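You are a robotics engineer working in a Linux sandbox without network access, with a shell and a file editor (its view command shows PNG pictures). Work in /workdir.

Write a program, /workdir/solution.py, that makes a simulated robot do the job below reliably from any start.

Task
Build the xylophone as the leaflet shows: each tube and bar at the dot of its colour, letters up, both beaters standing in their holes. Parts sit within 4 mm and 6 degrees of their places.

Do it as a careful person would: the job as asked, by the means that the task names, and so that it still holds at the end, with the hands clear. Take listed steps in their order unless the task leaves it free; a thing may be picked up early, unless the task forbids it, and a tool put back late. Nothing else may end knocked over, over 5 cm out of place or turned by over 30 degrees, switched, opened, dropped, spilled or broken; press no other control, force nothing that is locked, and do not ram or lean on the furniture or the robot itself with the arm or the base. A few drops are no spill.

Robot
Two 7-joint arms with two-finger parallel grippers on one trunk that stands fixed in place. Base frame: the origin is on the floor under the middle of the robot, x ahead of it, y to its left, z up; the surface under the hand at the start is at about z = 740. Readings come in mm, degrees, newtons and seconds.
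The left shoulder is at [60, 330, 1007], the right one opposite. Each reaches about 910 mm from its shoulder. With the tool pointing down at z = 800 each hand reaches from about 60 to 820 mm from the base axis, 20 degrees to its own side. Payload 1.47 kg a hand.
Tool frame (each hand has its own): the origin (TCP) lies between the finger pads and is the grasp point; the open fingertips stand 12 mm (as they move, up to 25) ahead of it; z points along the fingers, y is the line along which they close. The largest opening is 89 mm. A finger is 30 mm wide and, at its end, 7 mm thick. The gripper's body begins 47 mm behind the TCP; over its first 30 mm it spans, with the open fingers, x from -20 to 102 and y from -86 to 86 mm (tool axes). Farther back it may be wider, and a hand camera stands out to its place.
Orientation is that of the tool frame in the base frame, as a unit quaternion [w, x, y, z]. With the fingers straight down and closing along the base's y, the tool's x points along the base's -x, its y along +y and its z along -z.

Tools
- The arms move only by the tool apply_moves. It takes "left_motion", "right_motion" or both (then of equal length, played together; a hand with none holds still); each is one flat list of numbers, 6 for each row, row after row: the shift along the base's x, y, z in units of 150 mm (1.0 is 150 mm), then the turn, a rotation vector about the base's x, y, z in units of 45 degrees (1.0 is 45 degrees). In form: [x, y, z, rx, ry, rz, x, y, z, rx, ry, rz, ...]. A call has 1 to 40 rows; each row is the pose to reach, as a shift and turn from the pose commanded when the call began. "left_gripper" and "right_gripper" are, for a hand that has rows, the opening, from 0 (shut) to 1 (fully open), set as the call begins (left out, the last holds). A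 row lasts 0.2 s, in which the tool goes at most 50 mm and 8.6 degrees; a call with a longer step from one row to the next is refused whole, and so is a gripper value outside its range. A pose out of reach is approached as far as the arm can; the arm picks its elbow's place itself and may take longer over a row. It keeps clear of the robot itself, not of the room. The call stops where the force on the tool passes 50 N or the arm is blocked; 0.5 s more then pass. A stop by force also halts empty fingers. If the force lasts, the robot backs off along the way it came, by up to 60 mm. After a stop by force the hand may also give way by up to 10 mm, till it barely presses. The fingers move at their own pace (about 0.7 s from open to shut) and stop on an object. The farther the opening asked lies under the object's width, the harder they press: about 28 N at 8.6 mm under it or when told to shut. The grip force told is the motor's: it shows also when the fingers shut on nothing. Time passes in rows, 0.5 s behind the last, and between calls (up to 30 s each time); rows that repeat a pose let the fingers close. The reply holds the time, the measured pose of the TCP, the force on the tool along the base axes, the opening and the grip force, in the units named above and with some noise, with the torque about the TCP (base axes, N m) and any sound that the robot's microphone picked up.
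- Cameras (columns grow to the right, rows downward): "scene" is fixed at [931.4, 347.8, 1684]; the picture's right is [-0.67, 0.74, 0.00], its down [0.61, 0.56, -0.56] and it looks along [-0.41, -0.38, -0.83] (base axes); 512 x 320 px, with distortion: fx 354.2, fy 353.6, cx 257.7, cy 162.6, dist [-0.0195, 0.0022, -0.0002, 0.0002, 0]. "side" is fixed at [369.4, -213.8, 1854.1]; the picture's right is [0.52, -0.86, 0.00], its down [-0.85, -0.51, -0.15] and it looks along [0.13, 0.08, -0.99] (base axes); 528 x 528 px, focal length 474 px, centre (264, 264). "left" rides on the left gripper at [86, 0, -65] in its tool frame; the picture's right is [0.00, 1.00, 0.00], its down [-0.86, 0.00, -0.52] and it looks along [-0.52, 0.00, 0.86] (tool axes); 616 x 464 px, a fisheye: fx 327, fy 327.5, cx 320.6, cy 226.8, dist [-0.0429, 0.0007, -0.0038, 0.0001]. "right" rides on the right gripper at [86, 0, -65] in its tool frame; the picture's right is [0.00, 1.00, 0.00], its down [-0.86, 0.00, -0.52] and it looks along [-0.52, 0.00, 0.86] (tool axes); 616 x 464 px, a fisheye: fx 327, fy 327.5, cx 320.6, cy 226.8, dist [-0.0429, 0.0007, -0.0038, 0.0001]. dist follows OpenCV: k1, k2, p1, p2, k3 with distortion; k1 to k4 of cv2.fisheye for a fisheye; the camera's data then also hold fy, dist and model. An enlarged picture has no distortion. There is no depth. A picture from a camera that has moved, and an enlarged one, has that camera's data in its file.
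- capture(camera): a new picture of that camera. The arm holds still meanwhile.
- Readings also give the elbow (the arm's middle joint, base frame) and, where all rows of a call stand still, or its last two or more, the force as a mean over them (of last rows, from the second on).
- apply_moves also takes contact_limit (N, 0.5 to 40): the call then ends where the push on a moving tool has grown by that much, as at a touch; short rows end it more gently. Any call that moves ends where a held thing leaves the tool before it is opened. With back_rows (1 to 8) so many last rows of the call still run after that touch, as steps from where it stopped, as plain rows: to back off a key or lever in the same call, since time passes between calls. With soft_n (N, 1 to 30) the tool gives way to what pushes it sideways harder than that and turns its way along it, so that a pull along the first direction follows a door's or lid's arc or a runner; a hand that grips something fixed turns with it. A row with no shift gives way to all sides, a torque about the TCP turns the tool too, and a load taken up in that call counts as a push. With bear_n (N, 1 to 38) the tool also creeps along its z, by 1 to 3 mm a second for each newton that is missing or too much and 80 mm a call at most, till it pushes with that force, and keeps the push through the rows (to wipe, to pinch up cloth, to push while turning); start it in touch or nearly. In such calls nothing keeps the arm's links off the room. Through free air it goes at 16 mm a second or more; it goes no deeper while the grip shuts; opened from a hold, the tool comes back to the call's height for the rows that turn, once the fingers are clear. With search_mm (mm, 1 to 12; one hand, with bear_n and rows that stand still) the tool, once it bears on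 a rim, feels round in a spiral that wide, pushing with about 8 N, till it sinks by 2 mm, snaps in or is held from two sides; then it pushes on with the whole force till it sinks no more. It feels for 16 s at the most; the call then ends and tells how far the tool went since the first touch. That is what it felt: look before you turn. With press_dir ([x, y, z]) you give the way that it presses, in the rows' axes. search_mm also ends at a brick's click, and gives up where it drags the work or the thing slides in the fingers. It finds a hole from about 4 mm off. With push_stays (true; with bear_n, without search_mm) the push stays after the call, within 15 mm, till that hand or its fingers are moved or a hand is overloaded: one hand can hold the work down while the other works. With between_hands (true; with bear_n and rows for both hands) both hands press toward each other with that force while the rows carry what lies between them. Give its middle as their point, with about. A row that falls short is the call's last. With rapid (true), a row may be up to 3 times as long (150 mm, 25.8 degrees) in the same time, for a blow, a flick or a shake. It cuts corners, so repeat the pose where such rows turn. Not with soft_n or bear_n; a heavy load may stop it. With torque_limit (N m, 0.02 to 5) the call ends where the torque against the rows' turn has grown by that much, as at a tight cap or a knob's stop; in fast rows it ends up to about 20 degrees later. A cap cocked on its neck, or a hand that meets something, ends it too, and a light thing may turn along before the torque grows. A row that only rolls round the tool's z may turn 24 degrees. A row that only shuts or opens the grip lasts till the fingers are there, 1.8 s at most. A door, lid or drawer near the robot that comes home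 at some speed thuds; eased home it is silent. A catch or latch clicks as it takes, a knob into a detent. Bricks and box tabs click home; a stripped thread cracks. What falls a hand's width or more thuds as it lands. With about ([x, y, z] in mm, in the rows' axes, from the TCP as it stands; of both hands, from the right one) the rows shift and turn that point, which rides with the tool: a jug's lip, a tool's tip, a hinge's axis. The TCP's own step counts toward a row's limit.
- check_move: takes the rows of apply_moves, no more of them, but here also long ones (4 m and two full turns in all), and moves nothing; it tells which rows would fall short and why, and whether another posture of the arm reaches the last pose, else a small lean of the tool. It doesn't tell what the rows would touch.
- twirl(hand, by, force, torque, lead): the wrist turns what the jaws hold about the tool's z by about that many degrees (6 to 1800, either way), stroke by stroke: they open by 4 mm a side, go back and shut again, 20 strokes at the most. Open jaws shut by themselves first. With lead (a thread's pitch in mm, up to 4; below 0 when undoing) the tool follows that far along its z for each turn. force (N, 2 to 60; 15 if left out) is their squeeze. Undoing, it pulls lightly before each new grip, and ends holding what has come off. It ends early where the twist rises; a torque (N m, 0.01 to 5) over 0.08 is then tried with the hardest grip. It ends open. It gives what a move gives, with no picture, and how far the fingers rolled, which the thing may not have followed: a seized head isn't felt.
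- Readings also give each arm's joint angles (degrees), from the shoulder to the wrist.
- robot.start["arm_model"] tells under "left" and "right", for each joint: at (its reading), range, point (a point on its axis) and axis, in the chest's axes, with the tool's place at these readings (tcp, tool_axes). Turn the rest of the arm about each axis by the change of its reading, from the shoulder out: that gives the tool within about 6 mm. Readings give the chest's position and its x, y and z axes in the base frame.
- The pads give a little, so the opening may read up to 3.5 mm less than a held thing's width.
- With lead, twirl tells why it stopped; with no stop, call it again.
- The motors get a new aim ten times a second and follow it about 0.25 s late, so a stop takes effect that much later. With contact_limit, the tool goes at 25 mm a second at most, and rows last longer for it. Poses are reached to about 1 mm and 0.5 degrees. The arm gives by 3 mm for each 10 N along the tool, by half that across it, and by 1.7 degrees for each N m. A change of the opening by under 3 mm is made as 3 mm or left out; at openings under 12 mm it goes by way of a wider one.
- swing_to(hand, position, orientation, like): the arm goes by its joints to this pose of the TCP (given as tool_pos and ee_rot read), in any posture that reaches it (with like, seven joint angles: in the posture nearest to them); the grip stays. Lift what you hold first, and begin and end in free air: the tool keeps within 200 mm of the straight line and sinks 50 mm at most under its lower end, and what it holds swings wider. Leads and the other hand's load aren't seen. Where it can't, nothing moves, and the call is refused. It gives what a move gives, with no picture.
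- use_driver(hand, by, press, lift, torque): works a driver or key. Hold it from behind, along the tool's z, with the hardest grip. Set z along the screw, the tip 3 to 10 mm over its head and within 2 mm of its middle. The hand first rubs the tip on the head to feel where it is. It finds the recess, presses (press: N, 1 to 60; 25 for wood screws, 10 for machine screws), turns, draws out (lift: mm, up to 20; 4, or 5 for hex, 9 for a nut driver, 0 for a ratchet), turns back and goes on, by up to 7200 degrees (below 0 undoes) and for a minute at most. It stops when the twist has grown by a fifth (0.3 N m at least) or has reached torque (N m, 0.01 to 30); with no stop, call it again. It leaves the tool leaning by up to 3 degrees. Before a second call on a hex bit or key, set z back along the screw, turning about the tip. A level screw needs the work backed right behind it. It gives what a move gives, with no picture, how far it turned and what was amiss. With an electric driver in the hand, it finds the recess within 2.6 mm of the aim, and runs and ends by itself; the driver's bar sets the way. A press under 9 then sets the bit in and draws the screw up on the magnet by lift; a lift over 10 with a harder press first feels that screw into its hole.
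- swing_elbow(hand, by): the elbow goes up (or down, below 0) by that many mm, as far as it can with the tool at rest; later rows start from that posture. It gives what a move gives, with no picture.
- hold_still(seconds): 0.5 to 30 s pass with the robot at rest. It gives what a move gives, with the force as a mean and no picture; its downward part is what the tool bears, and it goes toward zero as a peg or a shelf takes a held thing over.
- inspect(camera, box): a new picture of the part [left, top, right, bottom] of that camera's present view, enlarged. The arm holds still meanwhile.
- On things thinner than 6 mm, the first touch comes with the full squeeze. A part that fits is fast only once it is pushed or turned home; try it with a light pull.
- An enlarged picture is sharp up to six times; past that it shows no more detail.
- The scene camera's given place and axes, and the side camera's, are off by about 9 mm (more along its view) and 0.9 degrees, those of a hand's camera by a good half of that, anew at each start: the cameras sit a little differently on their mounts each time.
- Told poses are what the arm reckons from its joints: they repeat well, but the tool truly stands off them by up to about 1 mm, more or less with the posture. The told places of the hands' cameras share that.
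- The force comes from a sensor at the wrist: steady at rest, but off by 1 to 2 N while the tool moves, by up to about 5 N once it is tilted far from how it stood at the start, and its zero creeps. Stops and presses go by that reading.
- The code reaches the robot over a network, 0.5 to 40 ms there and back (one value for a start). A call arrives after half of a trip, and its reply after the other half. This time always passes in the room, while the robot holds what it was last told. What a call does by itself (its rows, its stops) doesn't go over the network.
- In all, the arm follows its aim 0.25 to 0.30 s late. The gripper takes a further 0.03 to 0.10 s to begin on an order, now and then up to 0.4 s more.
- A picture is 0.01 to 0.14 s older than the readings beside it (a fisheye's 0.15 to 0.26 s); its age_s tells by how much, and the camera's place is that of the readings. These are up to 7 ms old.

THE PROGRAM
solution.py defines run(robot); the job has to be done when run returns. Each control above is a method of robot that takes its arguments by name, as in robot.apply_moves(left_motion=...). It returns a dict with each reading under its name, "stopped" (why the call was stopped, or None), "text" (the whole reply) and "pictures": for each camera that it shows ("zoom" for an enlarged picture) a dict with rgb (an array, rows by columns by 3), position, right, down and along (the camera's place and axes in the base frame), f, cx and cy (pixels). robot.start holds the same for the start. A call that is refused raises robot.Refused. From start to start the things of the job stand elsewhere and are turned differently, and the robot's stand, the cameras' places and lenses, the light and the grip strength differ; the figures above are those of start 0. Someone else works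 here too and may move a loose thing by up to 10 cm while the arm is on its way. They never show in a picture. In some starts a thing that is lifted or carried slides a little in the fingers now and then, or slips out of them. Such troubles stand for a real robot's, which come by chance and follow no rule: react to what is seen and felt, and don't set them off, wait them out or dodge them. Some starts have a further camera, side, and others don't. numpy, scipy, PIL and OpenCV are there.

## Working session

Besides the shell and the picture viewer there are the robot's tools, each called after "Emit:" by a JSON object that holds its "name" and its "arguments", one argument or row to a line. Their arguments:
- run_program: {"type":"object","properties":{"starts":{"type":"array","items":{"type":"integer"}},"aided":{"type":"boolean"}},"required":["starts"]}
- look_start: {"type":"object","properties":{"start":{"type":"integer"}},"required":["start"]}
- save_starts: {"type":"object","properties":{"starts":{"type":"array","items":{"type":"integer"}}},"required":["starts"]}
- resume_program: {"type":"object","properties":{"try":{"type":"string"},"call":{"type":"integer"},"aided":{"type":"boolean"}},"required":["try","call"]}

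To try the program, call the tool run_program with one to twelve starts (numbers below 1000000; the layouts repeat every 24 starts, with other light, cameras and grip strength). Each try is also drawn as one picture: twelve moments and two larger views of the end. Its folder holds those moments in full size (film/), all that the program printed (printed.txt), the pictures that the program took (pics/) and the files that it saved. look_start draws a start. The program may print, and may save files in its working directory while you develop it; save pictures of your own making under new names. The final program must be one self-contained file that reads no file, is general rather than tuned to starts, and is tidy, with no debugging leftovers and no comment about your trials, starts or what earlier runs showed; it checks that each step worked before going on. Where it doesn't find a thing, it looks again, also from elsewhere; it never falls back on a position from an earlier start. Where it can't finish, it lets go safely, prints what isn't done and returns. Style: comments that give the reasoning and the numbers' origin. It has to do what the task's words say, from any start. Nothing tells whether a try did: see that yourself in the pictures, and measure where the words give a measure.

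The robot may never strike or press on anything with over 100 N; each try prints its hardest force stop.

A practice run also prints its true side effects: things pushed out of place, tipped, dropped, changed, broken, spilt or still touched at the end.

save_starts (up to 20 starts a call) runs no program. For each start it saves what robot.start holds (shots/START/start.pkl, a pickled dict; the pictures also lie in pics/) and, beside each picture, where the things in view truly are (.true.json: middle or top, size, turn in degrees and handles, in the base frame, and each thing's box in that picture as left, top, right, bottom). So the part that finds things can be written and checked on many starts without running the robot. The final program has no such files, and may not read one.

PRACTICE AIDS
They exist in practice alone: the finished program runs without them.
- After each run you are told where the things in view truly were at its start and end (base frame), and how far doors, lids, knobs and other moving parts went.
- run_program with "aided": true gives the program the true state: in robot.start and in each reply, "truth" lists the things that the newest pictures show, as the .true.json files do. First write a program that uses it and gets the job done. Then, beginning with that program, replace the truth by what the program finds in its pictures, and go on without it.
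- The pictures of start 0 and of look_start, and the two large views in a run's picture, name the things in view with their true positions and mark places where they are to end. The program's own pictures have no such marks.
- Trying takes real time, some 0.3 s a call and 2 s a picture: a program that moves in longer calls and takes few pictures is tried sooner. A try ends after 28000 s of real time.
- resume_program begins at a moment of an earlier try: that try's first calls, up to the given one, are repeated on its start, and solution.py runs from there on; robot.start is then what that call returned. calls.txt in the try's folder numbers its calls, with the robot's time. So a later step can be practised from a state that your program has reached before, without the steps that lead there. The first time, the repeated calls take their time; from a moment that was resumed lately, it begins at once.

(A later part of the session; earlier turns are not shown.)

View /tmp/v167.png

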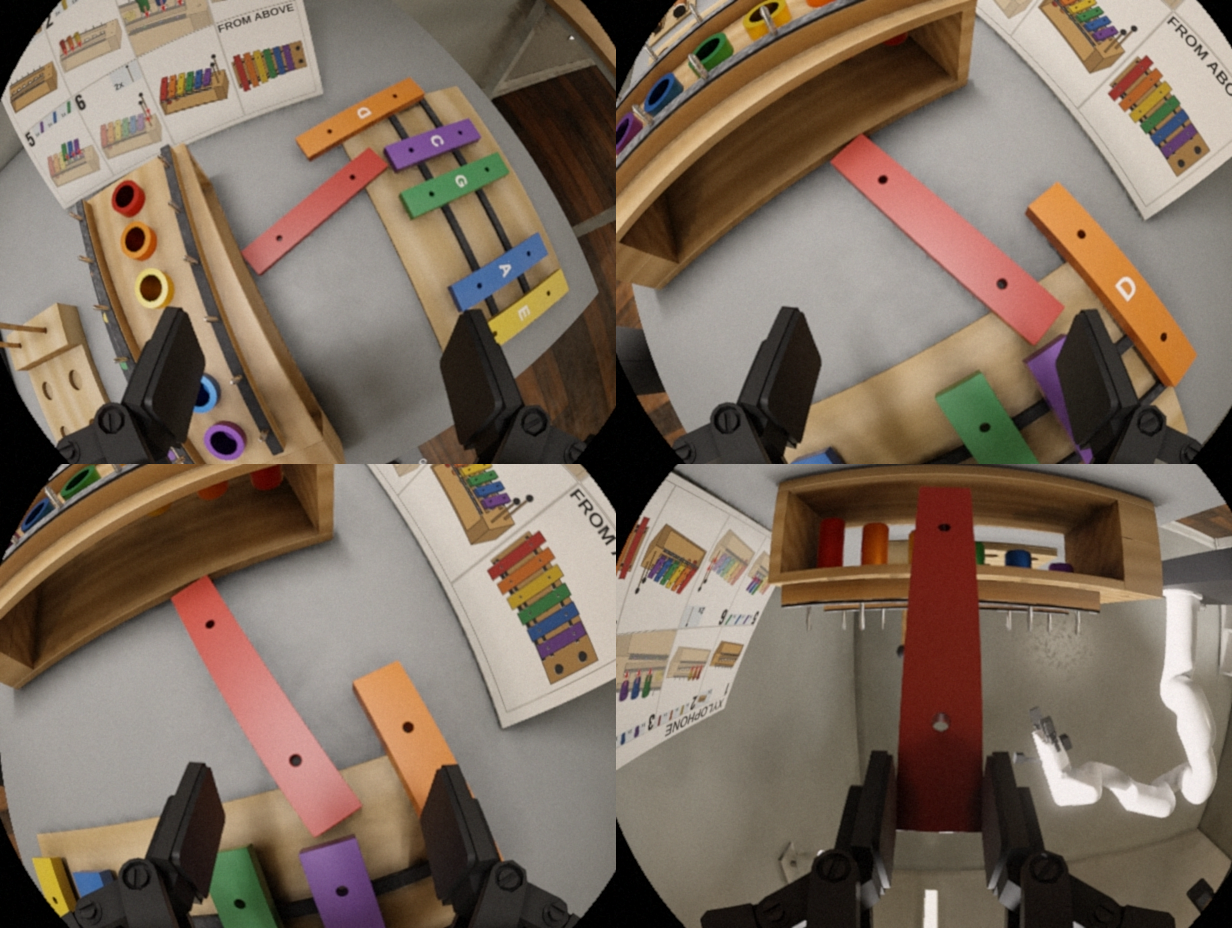

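```bash
cd /workdir; sed -n 1,174p src/b_view.py
```

```text
# ---------------------------------------------------------------- pictures

COLOURS = ("red", "orange", "yellow", "green", "blue", "purple")
# Middle and half-width of each paint's hue, and the saturation from which it begins to count
# and counts fully. Orange and yellow lie next to the wood, so they must be more saturated.
PAINT = {"red": (3, 15, 0.15, 0.35), "orange": (26, 13, 0.45, 0.62), "yellow": (51, 14, 0.22, 0.48),
         "green": (130, 40, 0.10, 0.25), "blue": (215, 20, 0.16, 0.32),
         "purple": (275, 28, 0.12, 0.28)}
# What an edge looks like on the way out: any change, brighter, much darker, or the paint ends.
ANY, BRIGHTER, STARK, PAINT_ENDS = range(4)


class View:
    """One picture of a hand camera, with the camera's corrected place."""

    def __init__(self, picture, mount, white, screens=()):
        axes = np.stack([picture["right"], picture["down"], picture["along"]], 1)
        self.told = pose(picture["position"], Rotation.from_matrix(axes).as_matrix())
        self.T = self.told @ nudge(np.eye(4), mount)
        self.eye = self.T[:3, 3]
        self.focal = np.array([picture["f"], picture.get("fy", picture["f"])])
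        self.centre = np.array([picture["cx"], picture["cy"]])
        self.fisheye = picture["dist"] if picture.get("model") == "fisheye" else None
        self.rgb = picture["rgb"].astype(np.float32) / 255 / np.float32(white)
        self.screens = list(screens)        # the own fingers, which hide a part of the picture
        smooth = cv2.GaussianBlur(self.rgb, (0, 0), 0.8)
        self.maps = {"rgb": self.rgb, "hsv": cv2.cvtColor(smooth, cv2.COLOR_RGB2HSV)}

    def project(self, points):
        c = (points - self.eye) @ self.T[:3, :3]
        side = np.hypot(c[..., 0], c[..., 1]) + 1e-9
        theta = np.arctan2(side, c[..., 2])
        if self.fisheye is None:
            radius = np.tan(np.minimum(theta, 1.4))
        else:
            radius = theta * np.polyval([*self.fisheye[::-1], 1], np.minimum(theta, 1.3) ** 2)
        return c[..., :2] * (radius / side)[..., None] * self.focal + self.centre

    def inside(self, uv, border=3):
        """In the picture, and in the circle that the fisheye lights (about 57 degrees)."""
        size = np.array(self.rgb.shape[1::-1])
        ok = ((uv > border) & (uv < size - 1 - border)).all(-1)
        if self.fisheye is not None:
            ok &= norm((uv - self.centre) / self.focal, axis=-1) < 0.96
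        return ok

    def sees(self, points, screens=()):
        return (self.inside(self.project(points))
                & ~hidden(self.eye, points, [*self.screens, *screens], 2.0))

    def map(self, name):
        """A picture that tells, from 0 to 1, how much each pixel looks like the named stuff."""
        if name not in self.maps:
            hue, saturation, value = cv2.split(self.map("hsv"))
            bright = value / np.percentile(value, 80)
            if name == "dark":      # grey or black, and darker than what lies round it
                against = value / (cv2.dilate(value, np.ones((61, 61))) + 0.02)
                result = ramp(against, 0.68, 0.45) * ramp(saturation * against, 0.20, 0.10)
            elif name == "uneven":  # near an edge; grain and noise stay below 0.05
                soft = np.sqrt(cv2.GaussianBlur(self.rgb, (0, 0), 1.5))
                spread = cv2.morphologyEx(soft, cv2.MORPH_GRADIENT, np.ones((5, 5)))
                result = ramp(spread.max(2), 0, 0.1)
            elif name == "wood":    # pale where the light is strong, unlike the dark floor
                result = (ramp(np.abs(hue - 38), 26, 16) * ramp(saturation, 0.06, 0.16)
                          * ramp(bright, 0.4, 0.65))
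                result = np.maximum(result, 0.7 * ramp(value, 0.90, 0.97))
            else:
                middle, width, low, high = PAINT[name]
                suits, glare = ramp(np.abs(wrap(hue - middle)), width, width / 2), 0
                if name == "yellow":    # glare turns this paint quite white
                    glare = 0.4 * ramp(value, 0.85, 0.95) * ramp(saturation, 0.3, 0.2)
                if name == "orange":    # and this one pale, but brighter than any wood
                    glare = 0.5 * suits * ramp(value, 0.8, 0.9) * ramp(bright, 1.25, 1.45)
                    # In the shade, wood reaches a saturation of 0.75 and the paint 0.85 and more.
                    # In the light, wood has a hue above 33 and the paint, however pale, below 31.
                    lit = ramp(bright, 0.65, 1.0)
                    saturation = saturation - 0.25 * (1 - lit) + 0.25 * lit * ramp(hue, 34, 26)
                result = suits * ramp(saturation, low, high) * ramp(bright, 0.08, 0.2)
                result = np.maximum(result, glare)
            self.maps[name] = result.astype(np.float32)
        return self.maps[name]

    def sample(self, name, uv):
        """The named map at pixels given as rows by columns by 2."""
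        return cv2.remap(self.map(name), uv.astype(np.float32), None, cv2.INTER_LINEAR)

    def share(self, name, points, screens=()):
        """The mean of a map over those of the points that are in sight (0 if none is)."""
        points = points[self.sees(points, screens)]
        return float(self.sample(name, self.project(points)[None]).mean()) if len(points) else 0.0


def white_of(rgb):
    """The camera's colour cast, taken from the grey table and the white leaflet."""
    pixels = rgb.reshape(-1, 3)[::7].astype(float)
    white = np.ones(3)
    for tolerance in (0.3, 0.15, 0.1):
        high, low = (pixels / white).max(1), (pixels / white).min(1)
        grey = pixels[(high > 60) & (high < 235) & (high - low < tolerance * high)]
        if len(grey) > 100:
            white = np.median(grey / grey.mean(1, keepdims=True), 0)
    return white


# A shape has edges, as seen from a given eye, and may have a paint. The edges are rows of:
# point, direction along the edge, direction outward, look.
Shape = namedtuple("Shape", "edges paint")


def line(a, b, outward, look, step=5.0):
    a, b = np.asarray(a, float), np.asarray(b, float)
    n = max(2, int(norm(b - a) / step))
    points = a + (b - a) * ((np.arange(n) + 0.5) / n)[:, None]
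    return np.hstack([points, np.tile([*unit(b - a), *outward, look], (n, 1))])


def arc(centre, radius, look, n, middle=0.0, span=360.0):
    a = np.radians(middle + span * ((np.arange(n) + 0.5) / n - 0.5))
    outward = np.stack([np.cos(a), np.sin(a), np.zeros(n)], 1)
    return np.hstack([centre + radius * outward, np.cross(Z, outward), outward,
                      np.full((n, 1), look)])


def flanks(eye, radius, z0, z1, look, step=3.0):
    """The two lines along which the eye sees a cylinder about the z axis end."""
    spread = np.degrees(np.arccos(radius / max(radius, norm(eye[:2]))))
    sides = [turn(Z, heading(eye) + s * spread)[:3, 0] for s in (1, -1)]
    return np.vstack([line(radius * n + Z * z0, radius * n + Z * z1, n, look, step) for n in sides])


def placed_edges(T, edges):
    turned = edges[:, 3:9].reshape(-1, 3) @ T[:3, :3].T
    return np.hstack([apply(T, edges[:, :3]), turned.reshape(-1, 6), edges[:, 9:]])


def match_edges(view, edges, paint, reach):
    """Looks across each model edge, reach pixels each way, for the step that suits it best.

    Returns the pixels found, the directions looked in, and how clear each step is (0 to 1).
    """
    points, look = edges[:, :3], edges[:, 9:]
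    uv = view.project(points)
    along = unit(view.project(points + 0.2 * edges[:, 3:6]) - uv)
    across = along[:, ::-1] * [1, -1]
    across *= np.where(((view.project(points + 0.2 * edges[:, 6:9]) - uv) * across).sum(1) < 0,
                       -1, 1)[:, None]
    steps = np.arange(-reach - 1, reach + 1.01, 0.5)
    ray = uv[:, None] + steps[None, :, None] * across[:, None]
    rgb = sum(view.sample("rgb", ray + k * along[:, None]) for k in (-1, 0, 1)) / 3
    change = np.sqrt(rgb[:, 4:]) - np.sqrt(rgb[:, :-4])     # the root lifts edges in the shade
    ray, steps = ray[:, 2:-2], steps[2:-2]
    strength, plain = norm(change, axis=2), norm(rgb[:, 4:] - rgb[:, :-4], axis=2)
    rises = change.sum(2) > 0
    falls_far = ~rises * ramp(plain, 0.07, 0.16)
    suits = np.where(look == BRIGHTER, rises, np.where(look == STARK, falls_far, 1))
    if paint:
        # Glare can bleach the paint, so a step without it still counts for a little.
        drop = (view.sample(paint, ray - 2.5 * across[:, None])
                - view.sample(paint, ray + 2.5 * across[:, None]))
        suits = np.where(look == PAINT_ENDS, np.clip(0.3 + drop, 0.05, 1), suits)
    peak = np.zeros(strength.shape, bool)
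    peak[:, 1:-1] = (strength[:, 1:-1] >= strength[:, :-2]) & (strength[:, 1:-1] > strength[:, 2:])
    worth = peak * suits * strength / (strength + 0.12)
    best = (worth * np.exp(-(steps / reach) ** 2)).argmax(1)
    # The root also shifts an edge toward its dark side, so its place comes from the plain values.
    rows = np.arange(len(best))
    near = np.clip(best[:, None] + np.arange(-2, 3), 1, len(steps) - 2)
    top = near[rows, plain[rows[:, None], near].argmax(1)]
    a, b, c = (plain[rows, top + k] for k in (-1, 0, 1))
    offset = steps[top] + np.clip(0.25 * (a - c) / np.minimum(a - 2 * b + c, -1e-6), -0.25, 0.25)
    return uv + offset[:, None] * across, across, ramp(worth[rows, best], 0.04, 0.25)
```

```bash
cd /workdir; grep -n "vstack\|concatenate\|hstack\|np.stack" src/*.py | cut -c1-150; grep -n "edges\b" src/c_frame.py src/d_parts.py | grep "def \|Shape(" ; sed -n 271,375p src/h_job.py
```

```text
src/a_head.py:78:    return np.stack(np.meshgrid(*axes, indexing="ij"), -1).reshape(-1, len(axes)).astype(float)
src/b_view.py:18:        axes = np.stack([picture["right"], picture["down"], picture["along"]], 1)
src/b_view.py:115:    return np.hstack([points, np.tile([*unit(b - a), *outward, look], (n, 1))])
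src/b_view.py:120:    outward = np.stack([np.cos(a), np.sin(a), np.zeros(n)], 1)
src/b_view.py:121:    return np.hstack([centre + radius * outward, np.cross(Z, outward), outward,
src/b_view.py:129:    return np.vstack([line(radius * n + Z * z0, radius * n + Z * z1, n, look, step) for n in sides])
src/b_view.py:134:    return np.hstack([apply(T, edges[:, :3]), turned.reshape(-1, 6), edges[:, 9:]])
src/b_view.py:207:        slope = np.stack([self.misfit(nudge(self.T, d)) - error for d in np.eye(6) * 0.01], 1) * 100
src/b_view.py:209:        A = np.vstack([slope * weight[:, None], prior])
src/c_frame.py:48:        flat = np.vstack(flat)
src/c_frame.py:57:        return np.vstack(edges)
src/c_frame.py:65:        wood = bare(np.vstack([grid(np.arange(-160, 115, 23), [-22, 22, 64], [0]),
src/c_frame.py:67:        dark = bare(np.vstack([*(apply(rail, grid(np.arange(-135, 136, 11.5), [0], [self.RAIL_TOP]))
src/c_frame.py:70:        around = bare(np.vstack([grid([-180, 180], [-50, 0, 50], [0]),
src/c_frame.py:103:        return np.vstack(edges)
src/d_parts.py:79:        return np.vstack([solid.surface(8) for solid in self.solids(T)])
src/d_parts.py:218:        edges = np.vstack(edges)
src/d_parts.py:220:        return np.vstack([edges[~behind], floor])
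src/d_parts.py:224:            return ring(14, 0), np.vstack([ring(21, 0), ring(5, 0, 4)])
src/d_parts.py:226:            return np.vstack([ring(9, -self.length), ring(14, -7)]), ring(22, -self.length)
src/d_parts.py:228:        return (apply(up, np.vstack([grid([10], [-8, 0, 8], z), grid([8], [-13, 13], [-4, -9])])),
src/d_parts.py:229:                apply(up, np.vstack([grid([0], [-21, 21], z), grid([0], [-17, 17], z[:2]),
src/d_parts.py:304:        return np.vstack(edges)
src/d_parts.py:312:                    np.vstack([grid([-24, 24], y, z), grid([-10, 0, 10], ends, z)]))
src/d_parts.py:315:                np.vstack([grid(x, y, [8, -22]), grid(x, ends, [-4, -7, -10])]))
src/d_parts.py:402:        return np.vstack([end, lower]) if len(lower) else lower        # or the ball hides it
src/d_parts.py:405:        return np.vstack([self.ball_edges(eye), self.shaft_edges(eye)])
src/d_parts.py:409:        return apply(level, np.vstack([ring(9, 0), ring(4, 0, 4)])), apply(level, ring(17, 0))
src/e_arm.py:42:    return np.vstack([*(solid.surface(step) for solid, step in zip(fingers, (4, 4, 9, 12) * 2)),
src/e_arm.py:142:        hand = np.vstack([apply(P, hand_points(round(width))) for P in poses])
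src/g_scene.py:86:        points = np.vstack([hand_points(round(arm.width))[::3], *(s.surface(8) for s in load)])
src/c_frame.py:39:    def edges(self, eye):
src/c_frame.py:96:    def edges(self, eye):
src/d_parts.py:205:    def edges(self, eye):
src/d_parts.py:286:    def edges(self, eye):
src/d_parts.py:381:        self.ball, self.shaft = Shape(self.ball_edges, None), Shape(self.shaft_edges, None)
src/d_parts.py:382:        self.tip = Shape(self.tip_edges, self.paint)
src/d_parts.py:388:    def ball_edges(self, eye):
src/d_parts.py:393:    def shaft_edges(self, eye, top=-BALL, step=6):
src/d_parts.py:397:    def tip_edges(self, eye):
src/d_parts.py:404:    def edges(self, eye):
    def steer(self, goal, **options):
        """Takes the held part straight to that pose. Returns whether it touched something."""
        T = goal @ inv(self.grip.T)
        stopped = self.arm.move(T, **options)
        self.feel_hold()
        if not stopped and norm(gap(self.arm.tool, T)[:3]) > 5:
            raise Setback("the arm doesn't reach there")
        return bool(stopped)

    def choose_put(self, part, puts):
        put = best_put(self.arm, self.arm.tool, part, self.grip, puts, self.obstacles(part))
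        if put is None:
            raise Setback("it can't be put there as it is held")
        return put

    def hover(self, part, put, offset):
        """Carries the part to so far from the put and measures it there."""
        T = put.goal @ inv(self.grip.T)
        over = self.arm.within_reach(pose(offset) @ T)
        # Till it has been seen in the fingers, it may have swung down between the pads.
        points = part.points(self.grip.T)
        droop = norm(points, axis=1).max() + (points @ over[2, :3]).min()
        self.carry(over, part.solids(self.grip.T), 0 if self.trust else droop)
        self.feel_hold()
        if norm(gap(self.arm.tool, over)[:3]) > 5:
            part.missed.append(T)
            raise Setback("the arm doesn't reach there")
        view = self.arm.look()
        self.measure_grip(view, part)
        return view

    def line_up(self, part, offset):
        """Holds the part so far from where it enters, and measures it and the frame in one
        picture. Returns the put."""
        put = self.choose_put(part, self.places(part))
        for _ in range(4):
            shift = self.frame.T[:3, :3] @ (offset + Z * part.travel)
            view = self.hover(part, put, shift)
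            if not self.follow_frame(view, part.solids(self.held)):
                self.go(self.arm.within_reach(raised(self.arm.tool, 130)))
                fit = self.spot_frame(self.arm.look(), part.solids(self.held))
                if fit is None:
                    raise Setback("the frame isn't seen where it was")
                self.set_frame(fit.T)
            elif part in self.beaters:
                self.measure_tip(view, part)
            put = self.choose_put(part, self.places(part))
            if norm(gap(self.held, pose(shift) @ put.goal)) < 4 + offset[2] / 3:
                break
        return put

    def likeliest(self, part):
        """Where the hole most likely is after the misses so far, counted from where it is seen.

        The arm lands up to 0.5 mm off its aim, which is most of the clearance. If the part has
        turned between the pads unseen, it is much farther off, but only along them.
        """
        spots = grid(np.arange(-6, 6.1, 0.5), np.arange(-6, 6.1, 0.5), [0])     # in clearances
        off, across = norm(spots, axis=1), spots @ self.arm.tool[:3, 1]
        odds = np.exp(-(off / 2) ** 2) + 0.4 * np.exp(-(off / 6) ** 2 - across ** 2)
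        for miss in self.misses:
            odds *= 0.5 + ramp(norm(spots[:, :2] - miss[:2] / part.clearance, axis=1), 0.5, 1.5)
        return spots[odds.argmax()] * part.clearance

    def insert(self, part):
        """Tries gently to enter. A miss may turn the part in the fingers, so it is measured
        anew each time; after eight misses, a new grip is the better hope."""
        while len(self.misses) < 8:
            self.line_up(part, part.lookout)
            put = self.line_up(part, Z * 10)
            entry = raised(put.goal, part.travel)
            aim = pose(self.likeliest(part)) @ entry
            self.steer(raised(aim, 7))
            self.steer(raised(aim, 4))
            if not self.steer(raised(aim, -part.entered), step=1.5, contact_limit=TOUCH):
                # On from where it went in. Should it bind, it slides home once it is let go.
                # A beater's tip may have passed beside the frame, so the hole's bottom is felt for.
                T, feel = self.held, 10 * (part in self.beaters and put.drop == 0)
                down = raised(T, put.goal[2, 3] + put.drop - feel - T[2, 3])
                if not self.steer(down, step=4, contact_limit=TOUCH + 1) and feel:
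                    raise Setback("its tip has missed the frame")
                self.let_go(part)
                self.check(self.arm.look(), part)
                if not part.seated:
                    raise Setback("it isn't seen in its place")
                return
            self.misses.append((apply(self.held, part.leads) - apply(entry, part.leads)).mean(0))
            self.trust = 0.0
            self.steer(raised(aim, 20))
        raise Setback("it doesn't go in")

    def set_down(self, part, stands):
        """Sets the held part on the table, or as gently as can be right where it is."""
        arm = self.arm
        with contextlib.suppress(Setback):
            self.hover(part, self.choose_put(part, stands), Z * 45)
            goal = self.choose_put(part, stands).goal
            self.carry(raised(goal, 15) @ inv(self.grip.T), part.solids(self.grip.T))
        self.feel_hold()
        down = raised(arm.tool, TABLE - 6 - part.points(self.held)[:, 2].min())
        arm.move(arm.within_reach(down), step=3, contact_limit=TOUCH)
        self.feel_hold()
        self.let_go(part)
        part.stood.append(apply(part.T, part.middle))
```

```bash
cd /workdir; sed -n 1,125p src/c_frame.py; sed -n 195,232p src/d_parts.py; sed -n 365,425p src/d_parts.py; sed -n 20,140p src/a_head.py
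```

```text
# ---------------------------------------------------------------- the frame

# The sizes of the frame and the parts were measured in calibrated pictures of the hand cameras.
TABLE = 740.0
DECK = TABLE + 98.0


class Frame:
    """Origin: the middle of the deck's top; x runs from the red end to the beaters' block."""

    paint = None
    HALF_LENGTH, HALF_WIDTH = 170.0, 70.0
    SLOT_X = -138.0 + 46.0 * np.arange(6)
    PIN_Y = 53.0 - 2.8 * np.arange(6)           # the rails run through the pins
    RAIL_TOP, FELT, PIN_TOP = 20.0, 2.0, 42.0
    HOLE_RADIUS, DOT_Y = 14.0, -64.5
    SOCKETS = np.array([[147.0, 35.0, 0.0], [147.0, -35.0, 0.0]])
    SOCKET_RADIUS, SOCKET_DEPTH = 4.2, 47.5

    def __init__(self):
        self.T = None
        slope = heading([self.SLOT_X[5] - self.SLOT_X[0], self.PIN_Y[5] - self.PIN_Y[0]])
        self.rails = [pose((-24, s * 46.06, 0)) @ turn(Z, s * slope) for s in (1, -1)]
        self.socket = Shape(lambda eye: arc(0 * Z, self.SOCKET_RADIUS, BRIGHTER, 60), None)

    def rail_solids(self, T):
        return [Solid(T @ rail, (-138, -5, 0), (138, 5, self.RAIL_TOP)) for rail in self.rails]

    def pin_solids(self, T, slots=range(6)):
        return [cylinder(T @ pose((self.SLOT_X[i], s * self.PIN_Y[i], 0)), 2, self.RAIL_TOP,
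                         self.PIN_TOP) for i in slots for s in (1, -1)]

    def solids(self, T):
        body = Solid(T, (-self.HALF_LENGTH, -self.HALF_WIDTH, TABLE - DECK),
                     (self.HALF_LENGTH, self.HALF_WIDTH, 0))
        return [body, *self.rail_solids(T), *self.pin_solids(T)]

    def edges(self, eye):
        a, b = self.HALF_LENGTH, self.HALF_WIDTH
        flat = [line((-a, s * b, 0), (a, s * b, 0), s * Y, ANY) for s in (1, -1)]
        flat += [line((s * a, -b, 0), (s * a, b, 0), s * X, ANY) for s in (1, -1)]
        flat += [arc(X * x, self.HOLE_RADIUS, BRIGHTER, 20) for x in self.SLOT_X]
        flat += [arc((x, self.DOT_Y, 0), 5, ANY, 8) for x in self.SLOT_X]
        flat += [arc(socket, self.SOCKET_RADIUS, BRIGHTER, 16) for socket in self.SOCKETS]
        flat += [line((-155, -58.8, 0), (114, -58.8, 0), Y, BRIGHTER),
                 line((115, -69, 0), (115, -60, 0), X, BRIGHTER, 2)]
        flat = np.vstack(flat)
        edges = [flat[~hidden(eye, flat[:, :3], self.rail_solids(np.eye(4)), 1.2)]]
        for rail in self.rails:
            seen_from = apply(inv(rail), eye)
            for out, a, b, step in ((Y, (-135, 5), (135, 5), 6), (-Y, (-135, -5), (135, -5), 6),
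                                    (X, (138, -4), (138, 4), 2), (-X, (-138, -4), (-138, 4), 2)):
                # On the side that faces the eye, the dark felt ends at its lower edge.
                z = self.RAIL_TOP - self.FELT * ((seen_from - (*a, 0)) @ out > 0)
                edges.append(placed_edges(rail, line((*a, z), (*b, z), out, BRIGHTER, step)))
        return np.vstack(edges)

    def template(self, bars):
        """Wood with dark rails and a dark strip; bars are the slots whose bars lie on it."""
        def bare(points):
            covered = (np.abs(points[:, :1] - self.SLOT_X[list(bars)]) < 20).any(1)
            return points[~covered] + Z * DECK

        wood = bare(np.vstack([grid(np.arange(-160, 115, 23), [-22, 22, 64], [0]),
                               grid([128, 145, 162], [-60, -15, 15, 60], [0])]))
        dark = bare(np.vstack([*(apply(rail, grid(np.arange(-135, 136, 11.5), [0], [self.RAIL_TOP]))
                                 for rail in self.rails),
                               grid(self.SLOT_X[:5] + 23, [self.DOT_Y], [0])]))
        around = bare(np.vstack([grid([-180, 180], [-50, 0, 50], [0]),
                                 grid(np.arange(-150, 160, 50), [-80, 80], [0])]))
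        layers = [("wood", wood, 1.0), ("dark", dark, 1.0), ("wood", dark, -0.5),
                  ("wood", around, -0.3)]
        bar_top = grid([-9, 9], [-60, -25, 25, 60], [DECK + 34])
        return layers + [(COLOURS[i], bar_top + X * self.SLOT_X[i], 0.2) for i in bars]


class Board:
    """The tubes and beaters come on it. Origin: on the table, between the beaters' holes."""

    paint = "wood"
    FRONT, HALF_WIDTH, THICK = -245.0, 80.0, 15.0
    BLOCK = np.array([25.0, HALF_WIDTH, 45.0])      # holds the beaters, 80 mm apart

    def __init__(self):
        self.block, self.slab = [], []      # its two solids, once it is found

    def put(self, T):
        self.block = [Solid(T, self.BLOCK * [-1, -1, 0], self.BLOCK)]
        self.slab = [Solid(T, (self.FRONT, -self.HALF_WIDTH, 0), (0, self.HALF_WIDTH, self.THICK))]

    def level(self, point):
        """The height of the board or the table under the point."""
        return TABLE + self.THICK * (clearance(np.array([[*point[:2], TABLE + 5]]), self.slab) < 0)

    def edges(self, eye):
        a, b = self.FRONT, self.HALF_WIDTH
        edges = []
        for out, start, end in ((Y, (a, b), (-40, b)), (-Y, (a, -b), (-40, -b)),
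                                (-X, (a, -b), (a, b))):
            z = self.THICK * ((eye - (*start, 0)) @ out < 0)        # the outline, of top or wall
            edges.append(line((*start, z), (*end, z), out, PAINT_ENDS))
        return np.vstack(edges)


def calibrate(fits):
    """The camera's mount error and the frame's pose, from fits of the frame seen from all round.

    Returns both, and how far the worst fit is then off, in units of the expected error.
    """
    def frame_pose(x):
        return pose((x[6], x[7], DECK)) @ turn(Z, x[8])

    def misfits(x):
        mount = nudge(np.eye(4), x[:6])
        gaps = [gap(frame_pose(x), fit.view.told @ mount @ inv(fit.view.T) @ fit.T) for fit in fits]
        return np.ravel(np.divide(gaps, [1, 1, 1.5, 0.3, 0.3, 0.15]))   # mostly the arm's errors

    start = np.r_[np.zeros(6), fits[0].T[:2, 3], heading(fits[0].T[:3, 0])]
    # The mount itself is told to about 5 mm and 0.4 degrees along each axis.
    x = least_squares(lambda x: np.r_[misfits(x), x[:3] / 5, x[3:6] / 0.4], start).x
    return x[:6], frame_pose(x), np.abs(misfits(x)).max()
        self.leads = np.array([[0, 0, -self.length]])
        lying = turn(Y, 90 + np.degrees((self.BODY - self.COLLAR) / self.travel))
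        self.attitudes = [np.eye(4), lying, turn(X, 180)]
        self.stands = [(0, np.eye(4)), (10, lying)]
        self.righting = lying_grips(-Z * self.COLLAR_HEIGHT / 2, LYING[1:4:2], 7, 2 * self.COLLAR)

    def solids(self, T):
        return [cylinder(T, self.COLLAR, -self.COLLAR_HEIGHT, 0),
                cylinder(T, self.BODY, -self.length, -self.COLLAR_HEIGHT)]

    def edges(self, eye):
        floor = arc(Z * (self.BOTTOM - self.length), self.BORE, STARK, 36)
        mouth = eye + (floor[:, :3] - eye) * eye[2] / (eye[2] - floor[:, 2:3])
        floor = floor[(norm(mouth, axis=1) < self.BORE - 1.2) & (eye[2] > 0)]
        edges = [rim(eye, self.COLLAR, 0, 1, 48),
                 flanks(eye, self.COLLAR, -self.COLLAR_HEIGHT, 0, PAINT_ENDS)]
        if eye[2] > 0.15 * norm(eye):
            edges.append(arc(0 * Z, self.BORE, BRIGHTER, 36))
        # Where the floor shows through the mouth, it tells best how the tube leans: the outer
        # wall is then seen at a graze, and mirrors what lies behind it.
        if len(floor) < 8:
            edges += [rim(eye, self.BODY, -self.length, -1, 48),
                      flanks(eye, self.BODY, -self.length, -self.COLLAR_HEIGHT, PAINT_ENDS, 2.5)]
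        edges = np.vstack(edges)
        behind = hidden(eye, edges[:, :3] + edges[:, 6:9] * 0.5, self.solids(np.eye(4)), -0.1)
        return np.vstack([edges[~behind], floor])

    def outline(self, rest):
        if rest[2, 2] > 0.85:
            return ring(14, 0), np.vstack([ring(21, 0), ring(5, 0, 4)])
        if rest[2, 2] < -0.85:
            return np.vstack([ring(9, -self.length), ring(14, -7)]), ring(22, -self.length)
        z, up = np.linspace(-self.length + 4, -4, 6), turn(Z, heading(rest[2]))
        return (apply(up, np.vstack([grid([10], [-8, 0, 8], z), grid([8], [-13, 13], [-4, -9])])),
                apply(up, np.vstack([grid([0], [-21, 21], z), grid([0], [-17, 17], z[:2]),
                                     grid([0], [-8, 0, 8], [7, -self.length - 7])])))

    def grips(self):
    stands = [((87 - lean) / 2, turn(Y, lean)) for lean in (57, 72, 87.2)]
    travel = Frame.SOCKET_DEPTH
    lift = 50.0
    entered = 17.0      # on the deck, its tip skids and its ball gives way before the force tells
    middle = 0 * Z
    paint, stuff = "wood", "dark"

    def __init__(self, slot, board):
        super().__init__(slot, f"beater {slot + 1}", (690, 280))
        self.board = board
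        socket = Frame.SOCKETS[slot]
        self.place = pose(socket + Z * (self.length - self.travel))
        self.leads = np.array([[0, 0, -self.length]])
        self.righting = lying_grips(self.middle, LYING[1:4:2], 3, 2 * self.BALL)
        # Its tip hardly shows against the deck, but well against the purple bar, beside the letter.
        self.lookout = np.array([Frame.SLOT_X[5], socket[1] * 0.6, 54]) - socket
        self.ball, self.shaft = Shape(self.ball_edges, None), Shape(self.shaft_edges, None)
        self.tip = Shape(self.tip_edges, self.paint)

    def solids(self, T):
        return [cylinder(T, self.BALL, -8, 8), cylinder(T, 9, -self.BALL, self.BALL),
                cylinder(T, self.SHAFT, -self.length, -self.BALL)]

    def ball_edges(self, eye):
        seen = min(self.BALL / norm(eye), 0.9)
        circle = arc(Z * self.BALL * seen, self.BALL * np.sqrt(1 - seen ** 2), BRIGHTER, 40)
        return placed_edges(turn(Z, heading(eye)) @ turn(Y, angle(Z, eye)), circle)

    def shaft_edges(self, eye, top=-BALL, step=6):
        edges = flanks(eye, self.SHAFT, -self.length, top, ANY, step)
        return edges[norm(np.cross(unit(edges[:, :3] - eye), eye), axis=1) > 1.1 * self.BALL]

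    def tip_edges(self, eye):
        """The shaft gets as many samples as its round end, or a hole could pass for the tip."""
        end = arc(-Z * self.length, self.SHAFT, PAINT_ENDS, 30, heading(eye), 150)
        end[:, 8] = -1
        lower = self.shaft_edges(eye, -130, 3)
        return np.vstack([end, lower]) if len(lower) else lower        # or the ball hides it

    def edges(self, eye):
        return np.vstack([self.ball_edges(eye), self.shaft_edges(eye)])

    def outline(self, rest):
        level = pose(axes=rest[:3, :3].T)
        return apply(level, np.vstack([ring(9, 0), ring(4, 0, 4)])), apply(level, ring(17, 0))

    def judge(self, view, guess, screens):
        # It can only stand in a hole, which keeps it plumb and hides its end.
        if guess[2, 2] > 0.8:
            guess = guess if guess[2, 2] > 0.999 else pose(guess[:3, 3])
            screens = [*screens, cylinder(guess, 20, -self.length - 10, self.travel - self.length)]
        mark, T = super().judge(view, guess, screens)
        # Any two lines could pass for the shaft, so the ball has to be there too.
        ball = Fit(view, self.ball, T, [1] * 6, 1, screens)
        # Lying, its shadow makes the ball look larger, and so up to 12 mm higher, than it is.
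        level = self.board.level(T[:3, 3])
        if abs(T[2, 2]) < 0.25 and T[2, 3] < level + 26:
            sight = (T[:3, 3] - view.eye) / (T[2, 3] - view.eye[2])
            lying = turn(Z, heading(T[:3, 2])) @ self.attitudes[1]
            guess = pose(T[:3, 3] + sight * (level + self.BALL - T[2, 3])) @ lying
            T = Fit(view, self, guess, [4, 4, 0.3, 0.3, 0.3, 4], 3, screens).T
# ---------------------------------------------------------------- geometry

X, Y, Z = np.eye(3)
inv = np.linalg.inv
norm = np.linalg.norm


def pose(position=(0, 0, 0), axes=np.eye(3)):
    T = np.eye(4)
    T[:3, :3], T[:3, 3] = axes, position
    return T


def turn(axis, degrees):
    return pose(axes=Rotation.from_rotvec(np.multiply(axis, degrees), degrees=True).as_matrix())


def apply(T, points):
    return np.asarray(points, float) @ T[:3, :3].T + T[:3, 3]


def unit(v):
    return v / np.maximum(norm(v, axis=-1, keepdims=True), 1e-9)


def nudge(T, d):
    """T shifted by d[:3] and turned about its own origin by d[3:], both in base axes."""
    return pose(T[:3, 3] + d[:3], turn(d[3:], 1)[:3, :3] @ T[:3, :3])


def gap(A, B):
    """The d for which nudge(A, d) is B."""
    rotation = Rotation.from_matrix(B[:3, :3] @ A[:3, :3].T)
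    return np.r_[B[:3, 3] - A[:3, 3], rotation.as_rotvec(degrees=True)]


def raised(T, height):
    return pose(Z * height) @ T


def heading(v):
    return np.degrees(np.arctan2(v[1], v[0]))


def angle(a, b):
    return np.degrees(np.arccos(np.clip(unit(a) @ unit(b), -1, 1)))


def wrap(degrees):
    return (degrees + 180) % 360 - 180


def ramp(x, low, high):
    """0 at low, 1 at high, straight between."""
    return np.clip((x - low) / (high - low), 0, 1)


def grid(*axes):
    return np.stack(np.meshgrid(*axes, indexing="ij"), -1).reshape(-1, len(axes)).astype(float)


class Solid:
    """A box, or a cylinder along its z, that can be hit or can hide what lies behind it."""

    def __init__(self, T, low, high, round_=False):
        self.T = T @ pose(np.add(low, high) / 2)
        self.half = np.abs(np.subtract(high, low)) / 2
        self.round = round_
        extent = np.abs(self.T[:3, :3]) @ self.half
        self.low, self.high = self.T[:3, 3] - extent, self.T[:3, 3] + extent

    def local(self, points):
        return (points - self.T[:3, 3]) @ self.T[:3, :3]

    def distance(self, points):
        """Below 0 for points inside."""
        x, y, z = np.tensordot(self.T[:3, :3].T, points - self.T[:3, 3], (1, -1))
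        a = (np.sqrt(x * x + y * y) if self.round else np.abs(x)) - self.half[0]
        b = np.minimum(a, 0) if self.round else np.abs(y) - self.half[1]
        c = np.abs(z) - self.half[2]
        outside = np.sqrt(np.maximum(a, 0) ** 2 + np.maximum(b, 0) ** 2 + np.maximum(c, 0) ** 2)
        return outside + np.minimum(np.maximum(np.maximum(a, b), c), 0)

    def hides(self, eye, points, grow):
        """Whether the lines of sight pass through the solid, grown by so many mm."""
        start = self.local(eye)
        way = self.local(points) - start + 1e-9
        half = self.half + grow
        a, b = (-half - start) / way, (half - start) / way
        enter, leave = np.minimum(a, b), np.maximum(a, b)
        if self.round:
            square = (way[:, :2] ** 2).sum(1)
            middle = -way[:, :2] @ start[:2] / square
            spread = middle ** 2 - (start[:2] @ start[:2] - half[0] ** 2) / square
            spread = np.sign(spread) * np.sqrt(np.abs(spread))
            enter[:, :2], leave[:, :2] = (middle - spread)[:, None], (middle + spread)[:, None]
        return np.maximum(enter.max(1), 0) < np.minimum(leave.min(1), 1)

    def surface(self, step):
        counts = np.ceil(2 * self.half / step).astype(int) + 1
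        p = grid(*(np.linspace(-1, 1, n) for n in counts))
        p = p[np.abs(p).max(1) > 0.999]
        if self.round:
            flat = p[:, :2]
            p[:, :2] = unit(flat) * np.abs(flat).max(1, keepdims=True)
        return apply(self.T, p * self.half)


def cylinder(T, radius, z0, z1):
    return Solid(T, (-radius, -radius, z0), (radius, radius, z1), True)


def hidden(eye, points, solids, grow):
    out = np.zeros(len(points), bool)
    for solid in solids:
        out |= solid.hides(eye, points, grow)
    return out


def clearance(points, solids, enough=100.0):
    """The least distance from the points (last two axes) to any of the solids, up to enough."""
```

```bash
cd /workdir; sed -n 1,380p src/g_scene.py; sed -n 460,475p src/h_job.py
```

```text
# ---------------------------------------------------------------- where things are

CERTAIN = 0.85      # a mark that not even a recorder's joint gets, which is much like a tube
SURE = 0.8          # true fits mostly get marks above this
FAIR = 0.72         # chance fits stay below this
LIKELY = 0.6        # worth a closer look
ASLANT = 47         # the hand's tilt for a look without the glare that comes from straight above
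CELL = 4.0
CELLS = grid(np.arange(440, 841, CELL), np.arange(-400, 521, CELL), [TABLE]).reshape(101, -1, 3)


def table(top):
    return Solid(np.eye(4), (0, -900, 0), (1200, 900, top))


def cell_of(points):
    """The index of the cell under each point, or of the nearest one."""
    index = np.round((points - CELLS[0, 0])[..., :2] / CELL).astype(int)
    return tuple(np.moveaxis(np.clip(index, 0, np.array(CELLS.shape[:2]) - 1), -1, 0))


class Clutter:
    """Other things on the table, as one solid: patches of edges away from all that is known.

    A picture doesn't tell their height; the recorder's joints are the highest, at 39 mm.
    """

    low, high = np.array([0, -900, 0]), np.array([1200, 900, TABLE + 40])

    def __init__(self, even, known):
        strange = (even == 0) & (clearance(CELLS[:, :, None] + Z * 20, known) > 30)
        strange &= CELLS[..., 0] > ROOM.low[0] - 25         # not the table's own edge
        # Mere lines are dropped, and the even spots within a thing, such as a tray, are filled.
        patches = cv2.morphologyEx(np.uint8(strange), cv2.MORPH_OPEN, np.ones((3, 3)))
        patches = cv2.morphologyEx(patches, cv2.MORPH_CLOSE, np.ones((35, 35)))
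        # Seen from several sides, a high thing's patch is smaller than the thing.
        self.away = CELL * cv2.distanceTransform(1 - patches, cv2.DIST_L2, 5).clip(0, 100) - 8

    def distance(self, points):
        return np.maximum(self.away[cell_of(points)], points[..., 2] - self.high[2])


class Scene:
    """Keeps track of the frame and the parts, and takes the hands round them."""

    def __init__(self, robot):
        readings = dict(robot.start)
        self.left, self.right = Arm(robot, readings, "left"), Arm(robot, readings, "right")
        self.frame, self.board = Frame(), Board()
        self.tubes, self.bars = [Tube(i) for i in range(6)], [Bar(i) for i in range(6)]
        self.beaters = [Beater(i, self.board) for i in range(2)]
        self.parts = [*self.tubes, *self.bars, *self.beaters]
        self.even = np.zeros(CELLS.shape[:2])   # how far round each cell no edge was seen
        self.arm = None                         # the one that is away from home
        self.surveyed, self.stock = [], []      # the table's first pictures, and all found in them

    def solids(self, without=None):
        solids = [] if self.frame.T is None else self.frame.solids(self.frame.T)
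        for part in self.parts:
            if part is not without and part.T is not None:
                solids += part.solids(part.T)
        return solids + self.board.block

    def obstacles(self, part, level=TABLE + 5):
        """Also what is low: the tubes' board, and the table as high as the other boards on it."""
        return [*self.solids(part), *self.board.slab, table(np.clip(level, TABLE, TABLE + 5))]

    def clutter(self):
        return Clutter(self.even, self.stock + self.board.slab)

    # ------------------------------------------------------------ getting about

    def go(self, *waypoints, **options):
        stopped = self.arm.move(*waypoints, **options)
        if stopped:
            raise Setback(f"the {self.arm.side} arm was stopped: {stopped}")

    def carry(self, goal, load=(), droop=0.0):
        """Takes hand and load to the goal, no higher than keeps them 15 mm clear on the way.

        The frame is easily pushed, so it is cleared even if the load hangs lower by the droop.
        """
        arm = self.arm
        points = np.vstack([hand_points(round(arm.width))[::3], *(s.surface(8) for s in load)])
        solids = [*self.solids(), table(TABLE + 25)]        # for low things that aren't known
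        if droop > 15:
            solids.append(self.frame.solids(raised(self.frame.T, Frame.PIN_TOP + droop - 15))[0])
        way = [arm.tool, *arm.between(arm.tool, goal, 16)]
        heights = []
        for T in way:
            clear = (rise for rise in range(0, 300, 8)
                     if clearance(apply(T, points) + Z * rise, solids, 20) > 15)
            heights.append(T[2, 3] + next(clear, 300))
        # Rise a step early and sink a step late, and don't dip between two obstacles.
        heights, highest_so_far = maximum_filter1d(heights, 3), np.maximum.accumulate
        heights = np.minimum(highest_so_far(heights), highest_so_far(heights[::-1])[::-1])
        way = [arm.within_reach(raised(T, z - T[2, 3])) for T, z in zip(way, heights)]
        self.go(*way, goal, step=24)

    def travel(self, arm, goal, opening):
        """Takes an empty hand to the goal: on a long way up, across by the joints, and down."""
        if self.arm not in (None, arm):
            self.park()
        self.arm = arm
        if arm.width > opening + 10:        # the goal may have no room for wider fingers
            arm.set_fingers(opening)
        if norm(gap(arm.tool, goal)) < 70:
            self.carry(goal)
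            if arm.width < opening - 10:
                arm.set_fingers(opening)
            return
        # A swing may sink by 50 mm. Nothing stands higher than the beaters, wherever they are.
        top = max([TABLE + 180, *(p.T[2, 3] for p in self.beaters if p.T is not None)]) + 75
        hand = hand_points(OPEN)
        up, over = (arm.within_reach(raised(T, max(0, top - apply(T, hand)[:, 2].min())))
                    for T in (arm.tool, goal))
        if norm(gap(arm.tool, up)) > 5:
            self.go(up)
        if arm.swing(over):
            raise Setback(f"the {arm.side} arm was stopped on its way")
        self.go(goal, opening=opening)

    def park(self):
        if self.arm:
            self.travel(self.arm, self.arm.home, OPEN)
            self.arm = None

    def look_at(self, target, distance, tilt=31, bearing=0, arm=None):
        """A picture from that far; from higher where the hand has no room, and from more to the
        side where the wrist would be straight."""
        if arm is None:
            near = self.left if target[1] > 0 else self.right
            arm = self.arm if self.arm and target[1] * self.arm.sign > -100 else near
        T = min((arm.viewpoint(np.asarray(target, float), side * arm.sign, tilt, distance)
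                 for side in (bearing, bearing + 40)), key=lambda T: arm.strain(T) > 3)
        while arm.room([T], OPEN, self.solids()) < 25:
            T = arm.within_reach(raised(T, 15))
        self.travel(arm, T, OPEN)
        return arm.look()

    # ------------------------------------------------------------ the frame

    def fit_frame(self, view, guess, screens=()):
        slack = [10, 10, 10, 1.5, 1.5, 4]       # enough for a camera not yet calibrated
        for reach in (8, 3):
            built_in = [s for p in self.parts if p.seated for s in p.solids(guess @ p.place)]
            fit = Fit(view, self.frame, guess, slack, reach, [*screens, *built_in])
            guess = fit.T
        return fit

    def spot_frame(self, view, screens=()):
        """The frame's fit, wherever it stands in the picture; None if it isn't there."""
        layers = self.frame.template([bar.slot for bar in self.bars if bar.seated])
        fits = [self.fit_frame(view, pose((x, y, DECK)) @ turn(Z, yaw + half), screens)
                for _, x, y, yaw in scan(view, layers, (600, 0), 280, np.arange(0, 360, 4), 4, 6)
                for half in (0, 180)]
        best = max(fits, key=lambda fit: fit.support * ramp(fit.count, 0, 100))
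        return best if best.support > 0.77 and best.count > 80 else None

    def set_frame(self, T):
        self.frame.T = T
        for part in self.parts:
            if part.seated:
                part.T = T @ part.place

    def find_frame(self, arm):
        for x, y, height in ((590, 120, 380), (540, 20, 320), (680, 40, 340), (600, 250, 340)):
            fit = self.spot_frame(self.look_at((x, y * arm.sign, DECK), height, arm=arm))
            if fit:
                return self.set_frame(fit.T)
        raise Setback("the frame wasn't found")

    def review_frame(self):
        if not self.follow_frame(self.look_at(self.frame.T[:3, 3], 280)):
            self.find_frame(self.arm)

    def calibrate_camera(self, arm):
        """The frame is seen from all round; what is left over is the camera's mount error."""
        for _ in range(3):
            if self.frame.T is None:
                self.find_frame(arm)
            fits = []
            # Only views off its middle tell the camera's roll from the frame's turn.
            for x, y, bearing, tilt in ((0, 130, 70, 31), (0, 0, -40, 52), (0, -80, -70, 31),
                                        (-100, 0, 0, 31), (0, 0, 0, 15)):
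                target = self.frame.T[:3, 3] + (x, y * arm.sign, 0)
                view = self.look_at(target, 260, tilt, bearing, arm)
                fit = self.fit_frame(view, self.frame.T)
                if fit.support < 0.77:
                    fit = self.spot_frame(view)
                if fit:
                    fits.append(fit)
                    self.frame.T = fit.T
            if len(fits) >= 4:
                mount, T, misfit = calibrate(fits)
                if misfit < 5:
                    arm.mount = mount
                    return self.set_frame(T)
            self.frame.T = None
        raise Setback(f"the {arm.side} camera couldn't be calibrated")

    def follow_frame(self, view, screens=()):
        """Measures the frame anew. Returns False if it is seen not to be where it was."""
        screens = [*screens, *(s for p in self.parts if p.T is not None for s in p.solids(p.T))]
        level = pose((*self.frame.T[:2, 3], DECK)) @ turn(Z, heading(self.frame.T[:3, 0]))
        fit = Fit(view, self.frame, level, [2, 2, 0.5, 0.1, 0.1, 1], 3, screens)
        if fit.support < SURE:
            wider = Fit(view, self.frame, level, [8, 8, 0.5, 0.1, 0.1, 3], 8, screens)
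            fit = wider if wider.support > max(fit.support + 0.1, FAIR) else fit
        if fit.count > 60 and fit.support > 0.6:
            self.set_frame(fit.T)
        return fit.count <= 60 or fit.support > 0.6

    # ------------------------------------------------------------ the parts

    def stranger(self, part, T):
        """Whether some other thing of the part's colour has lain there from the beginning."""
        upper = apply(T, part.outline(T)[0])
        return part.stuff in COLOURS and any(
            ((view.sample(part.stuff, view.project(upper)[None]) > 0.6) & view.sees(upper)
             & ~hidden(view.eye, upper, self.stock, 15)).mean() > 0.15 for view in self.surveyed)

    def spot(self, view, part, centre, radius, rests, mistaken=()):
        """The part's best sighting in the picture, as (mark, pose)."""
        screens = self.solids(part)
        twins = [solid for other in self.parts if other is not part and other.stuff == part.stuff
                 and other.T is not None for solid in other.solids(other.T)]

        def possible(T):
            """Not inside the frame, in mid-air or off the table, and not the other part of its
            colour, seen nearer than it is."""
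            beyond, points = 2 * apply(T, part.outline(T)[0]) - view.eye, part.points(T)
            return (screens[0].distance(T[:3, 3]) > 0
                    and clearance(points, [*screens, table(TABLE + 20)]) < 25
                    and 330 < points[:, 0].mean() < 900
                    and hidden(view.eye, beyond, twins, 2).mean() < 0.5
                    and all(norm(apply(T, part.middle) - wrong) > 15 for wrong in mistaken))

        def weigh(sightings, handicap=0.0):
            return [(mark - handicap - 0.17 * (mark > 0.5 and self.stranger(part, T)), T)
                    for mark, T in sightings if possible(T)]

        found = [(0.0, None)]
        for order, rest in enumerate(rests):
            found += weigh(part.sightings(view, rest, centre, radius, screens), 0.03 * (order > 0))
            found.sort(key=lambda sighting: -sighting[0])
            if found[0][0] > CERTAIN:
                return found[0]
        better = weigh(part.shake(view, mark, T, screens) for mark, T in found[:4] if mark > 0.35)
        return max([found[0], *better], key=lambda sighting: sighting[0])

    def note_even_spots(self, view):
        seen = view.sees(CELLS.reshape(-1, 3), self.solids()[:1]).reshape(self.even.shape)
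        even = seen & (view.sample("uneven", view.project(CELLS)) < 0.5)
        radius = CELL * cv2.distanceTransform(np.uint8(even), cv2.DIST_L2, 5)
        self.even = np.maximum(self.even, radius)

    def survey(self, arm, parts, spots):
        """Looks down on the spots and keeps each part's best sighting. Returns the pictures."""
        marks, views = dict.fromkeys(parts, LIKELY), []
        for x, y in spots:
            views.append(view := self.look_at((x, y, TABLE), 370, arm=arm))
            self.note_even_spots(view)
            for part in parts:
                if marks[part] < SURE + 0.1:
                    mark, T = self.spot(view, part, view.eye, 290, part.rests()[:part.comes])
                    if mark > marks[part]:
                        marks[part], part.T = mark, T
        return views

    def take_stock(self):
        """Finds all the things: the bars lie on the right, the tubes and beaters on the left."""
        self.calibrate_camera(self.right)
        views = self.survey(self.right, self.bars, [(540, -300), (720, -300)])
        self.calibrate_camera(self.left)
        views += self.survey(self.left, self.tubes + self.beaters,
                             [(500, 170), (500, 360), (690, 280)])
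        self.surveyed, self.stock = views, self.solids()
        self.note_board()

    def note_board(self):
        """The beaters tell roughly where their board is, and its outline tells the rest."""
        if all(beater.T is not None for beater in self.beaters):
            a, b = sorted((beater.T[:2, 3] for beater in self.beaters), key=lambda point: -point[1])
            if abs(norm(b - a) - 80) < 15:
                guess = pose((*(a + b) / 2, TABLE)) @ turn(Z, heading(b - a) + 90)
                view = self.look_at(apply(guess, X * Board.FRONT / 2), 300)
                fit = Fit(view, self.board, guess, [3, 3, 0.1, 0.1, 0.1, 3], 15, self.solids())
                self.board.put(fit.T)

    def confirm(self, part):
        """A look-alike doesn't stay where it is when it is seen nearer and from other sides."""
        for tilt, bearing in ((ASLANT, -45), (ASLANT, 45), (15, 0)):
            before = apply(part.T, part.middle)
            mark = self.look_closely(self.look_at(before, 220, tilt, bearing), part)
            if mark <= LIKELY:
                return False
            doubtful = norm(apply(part.T, part.middle) - before) > 12 or self.stranger(part, part.T)
            if part.seated or mark > (CERTAIN if doubtful else FAIR):
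                return True
        return False

    def search(self, part):
        """Looks for the part all over the table, beginning where it was last."""
        first, mistaken = part.last_seen, []
        rests = part.rests() + part.odd_rests()
        spots = sorted(grid([500, 700], np.linspace(-380, 380, 5)), key=lambda p: norm(p - first))
        for spot in [first, *spots, *(spot + (90, 60) for spot in spots[:4])]:
            view = self.look_at((*spot, TABLE), 370, ASLANT if spot is first else 31)
            self.note_even_spots(view)
            for _ in range(2):
                mark, part.T = self.spot(view, part, view.eye, 250, rests, mistaken)
                if mark < LIKELY:
                    break
                mistaken.append(apply(part.T, part.middle))
                if self.confirm(part):
                    return
            part.lose(first)
        raise Lost("it wasn't found")

    def look_closely(self, view, wanted):
        """Measures the wanted part and its neighbours anew, and returns the wanted one's mark."""
        centre = apply(wanted.T, wanted.middle)
        for part in [p for p in self.parts if p is not wanted and not p.seated] + [wanted]:
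            mark, T, rests, screens = 0.0, None, part.rests(), self.solids(part)
            if part.T is not None:
                middle = apply(part.T, part.middle)
                if part is not wanted and (norm(middle - centre) > 170
                                           or part.in_sight(view, part.T, screens) < 0.7):
                    continue
                mark, T = part.shake(view, *part.judge(view, part.T, screens), screens)
                rests.insert(0, pose(-middle * [1, 1, 0]) @ part.T)
            if mark < SURE:
                again = self.spot(view, part, centre if T is None else middle, 130, rests)
                if again[0] > mark + 0.05:
                    mark, T = again
            if mark > (LIKELY if part is wanted else SURE):
                part.T = T
            elif part.T is not None and (part is wanted or mark < 0.35):
                part.lose(middle)
        if mark > LIKELY and norm((wanted.T - self.frame.T @ wanted.place)[:3, 3]) < 10:
            self.check(view, wanted)
        return mark

    def check(self, view, part):
        """Notes whether the part is seen to sit in its place."""
        self.follow_frame(view)
        place = self.frame.T @ part.place
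        part.seated = part.sits(view, place, self.solids(part))
        if part.seated:
            part.T = place
    missing = [part.name for part in job.parts if not part.seated]
    print("Not in place: " + ", ".join(missing) if missing else "The xylophone is built.")
```

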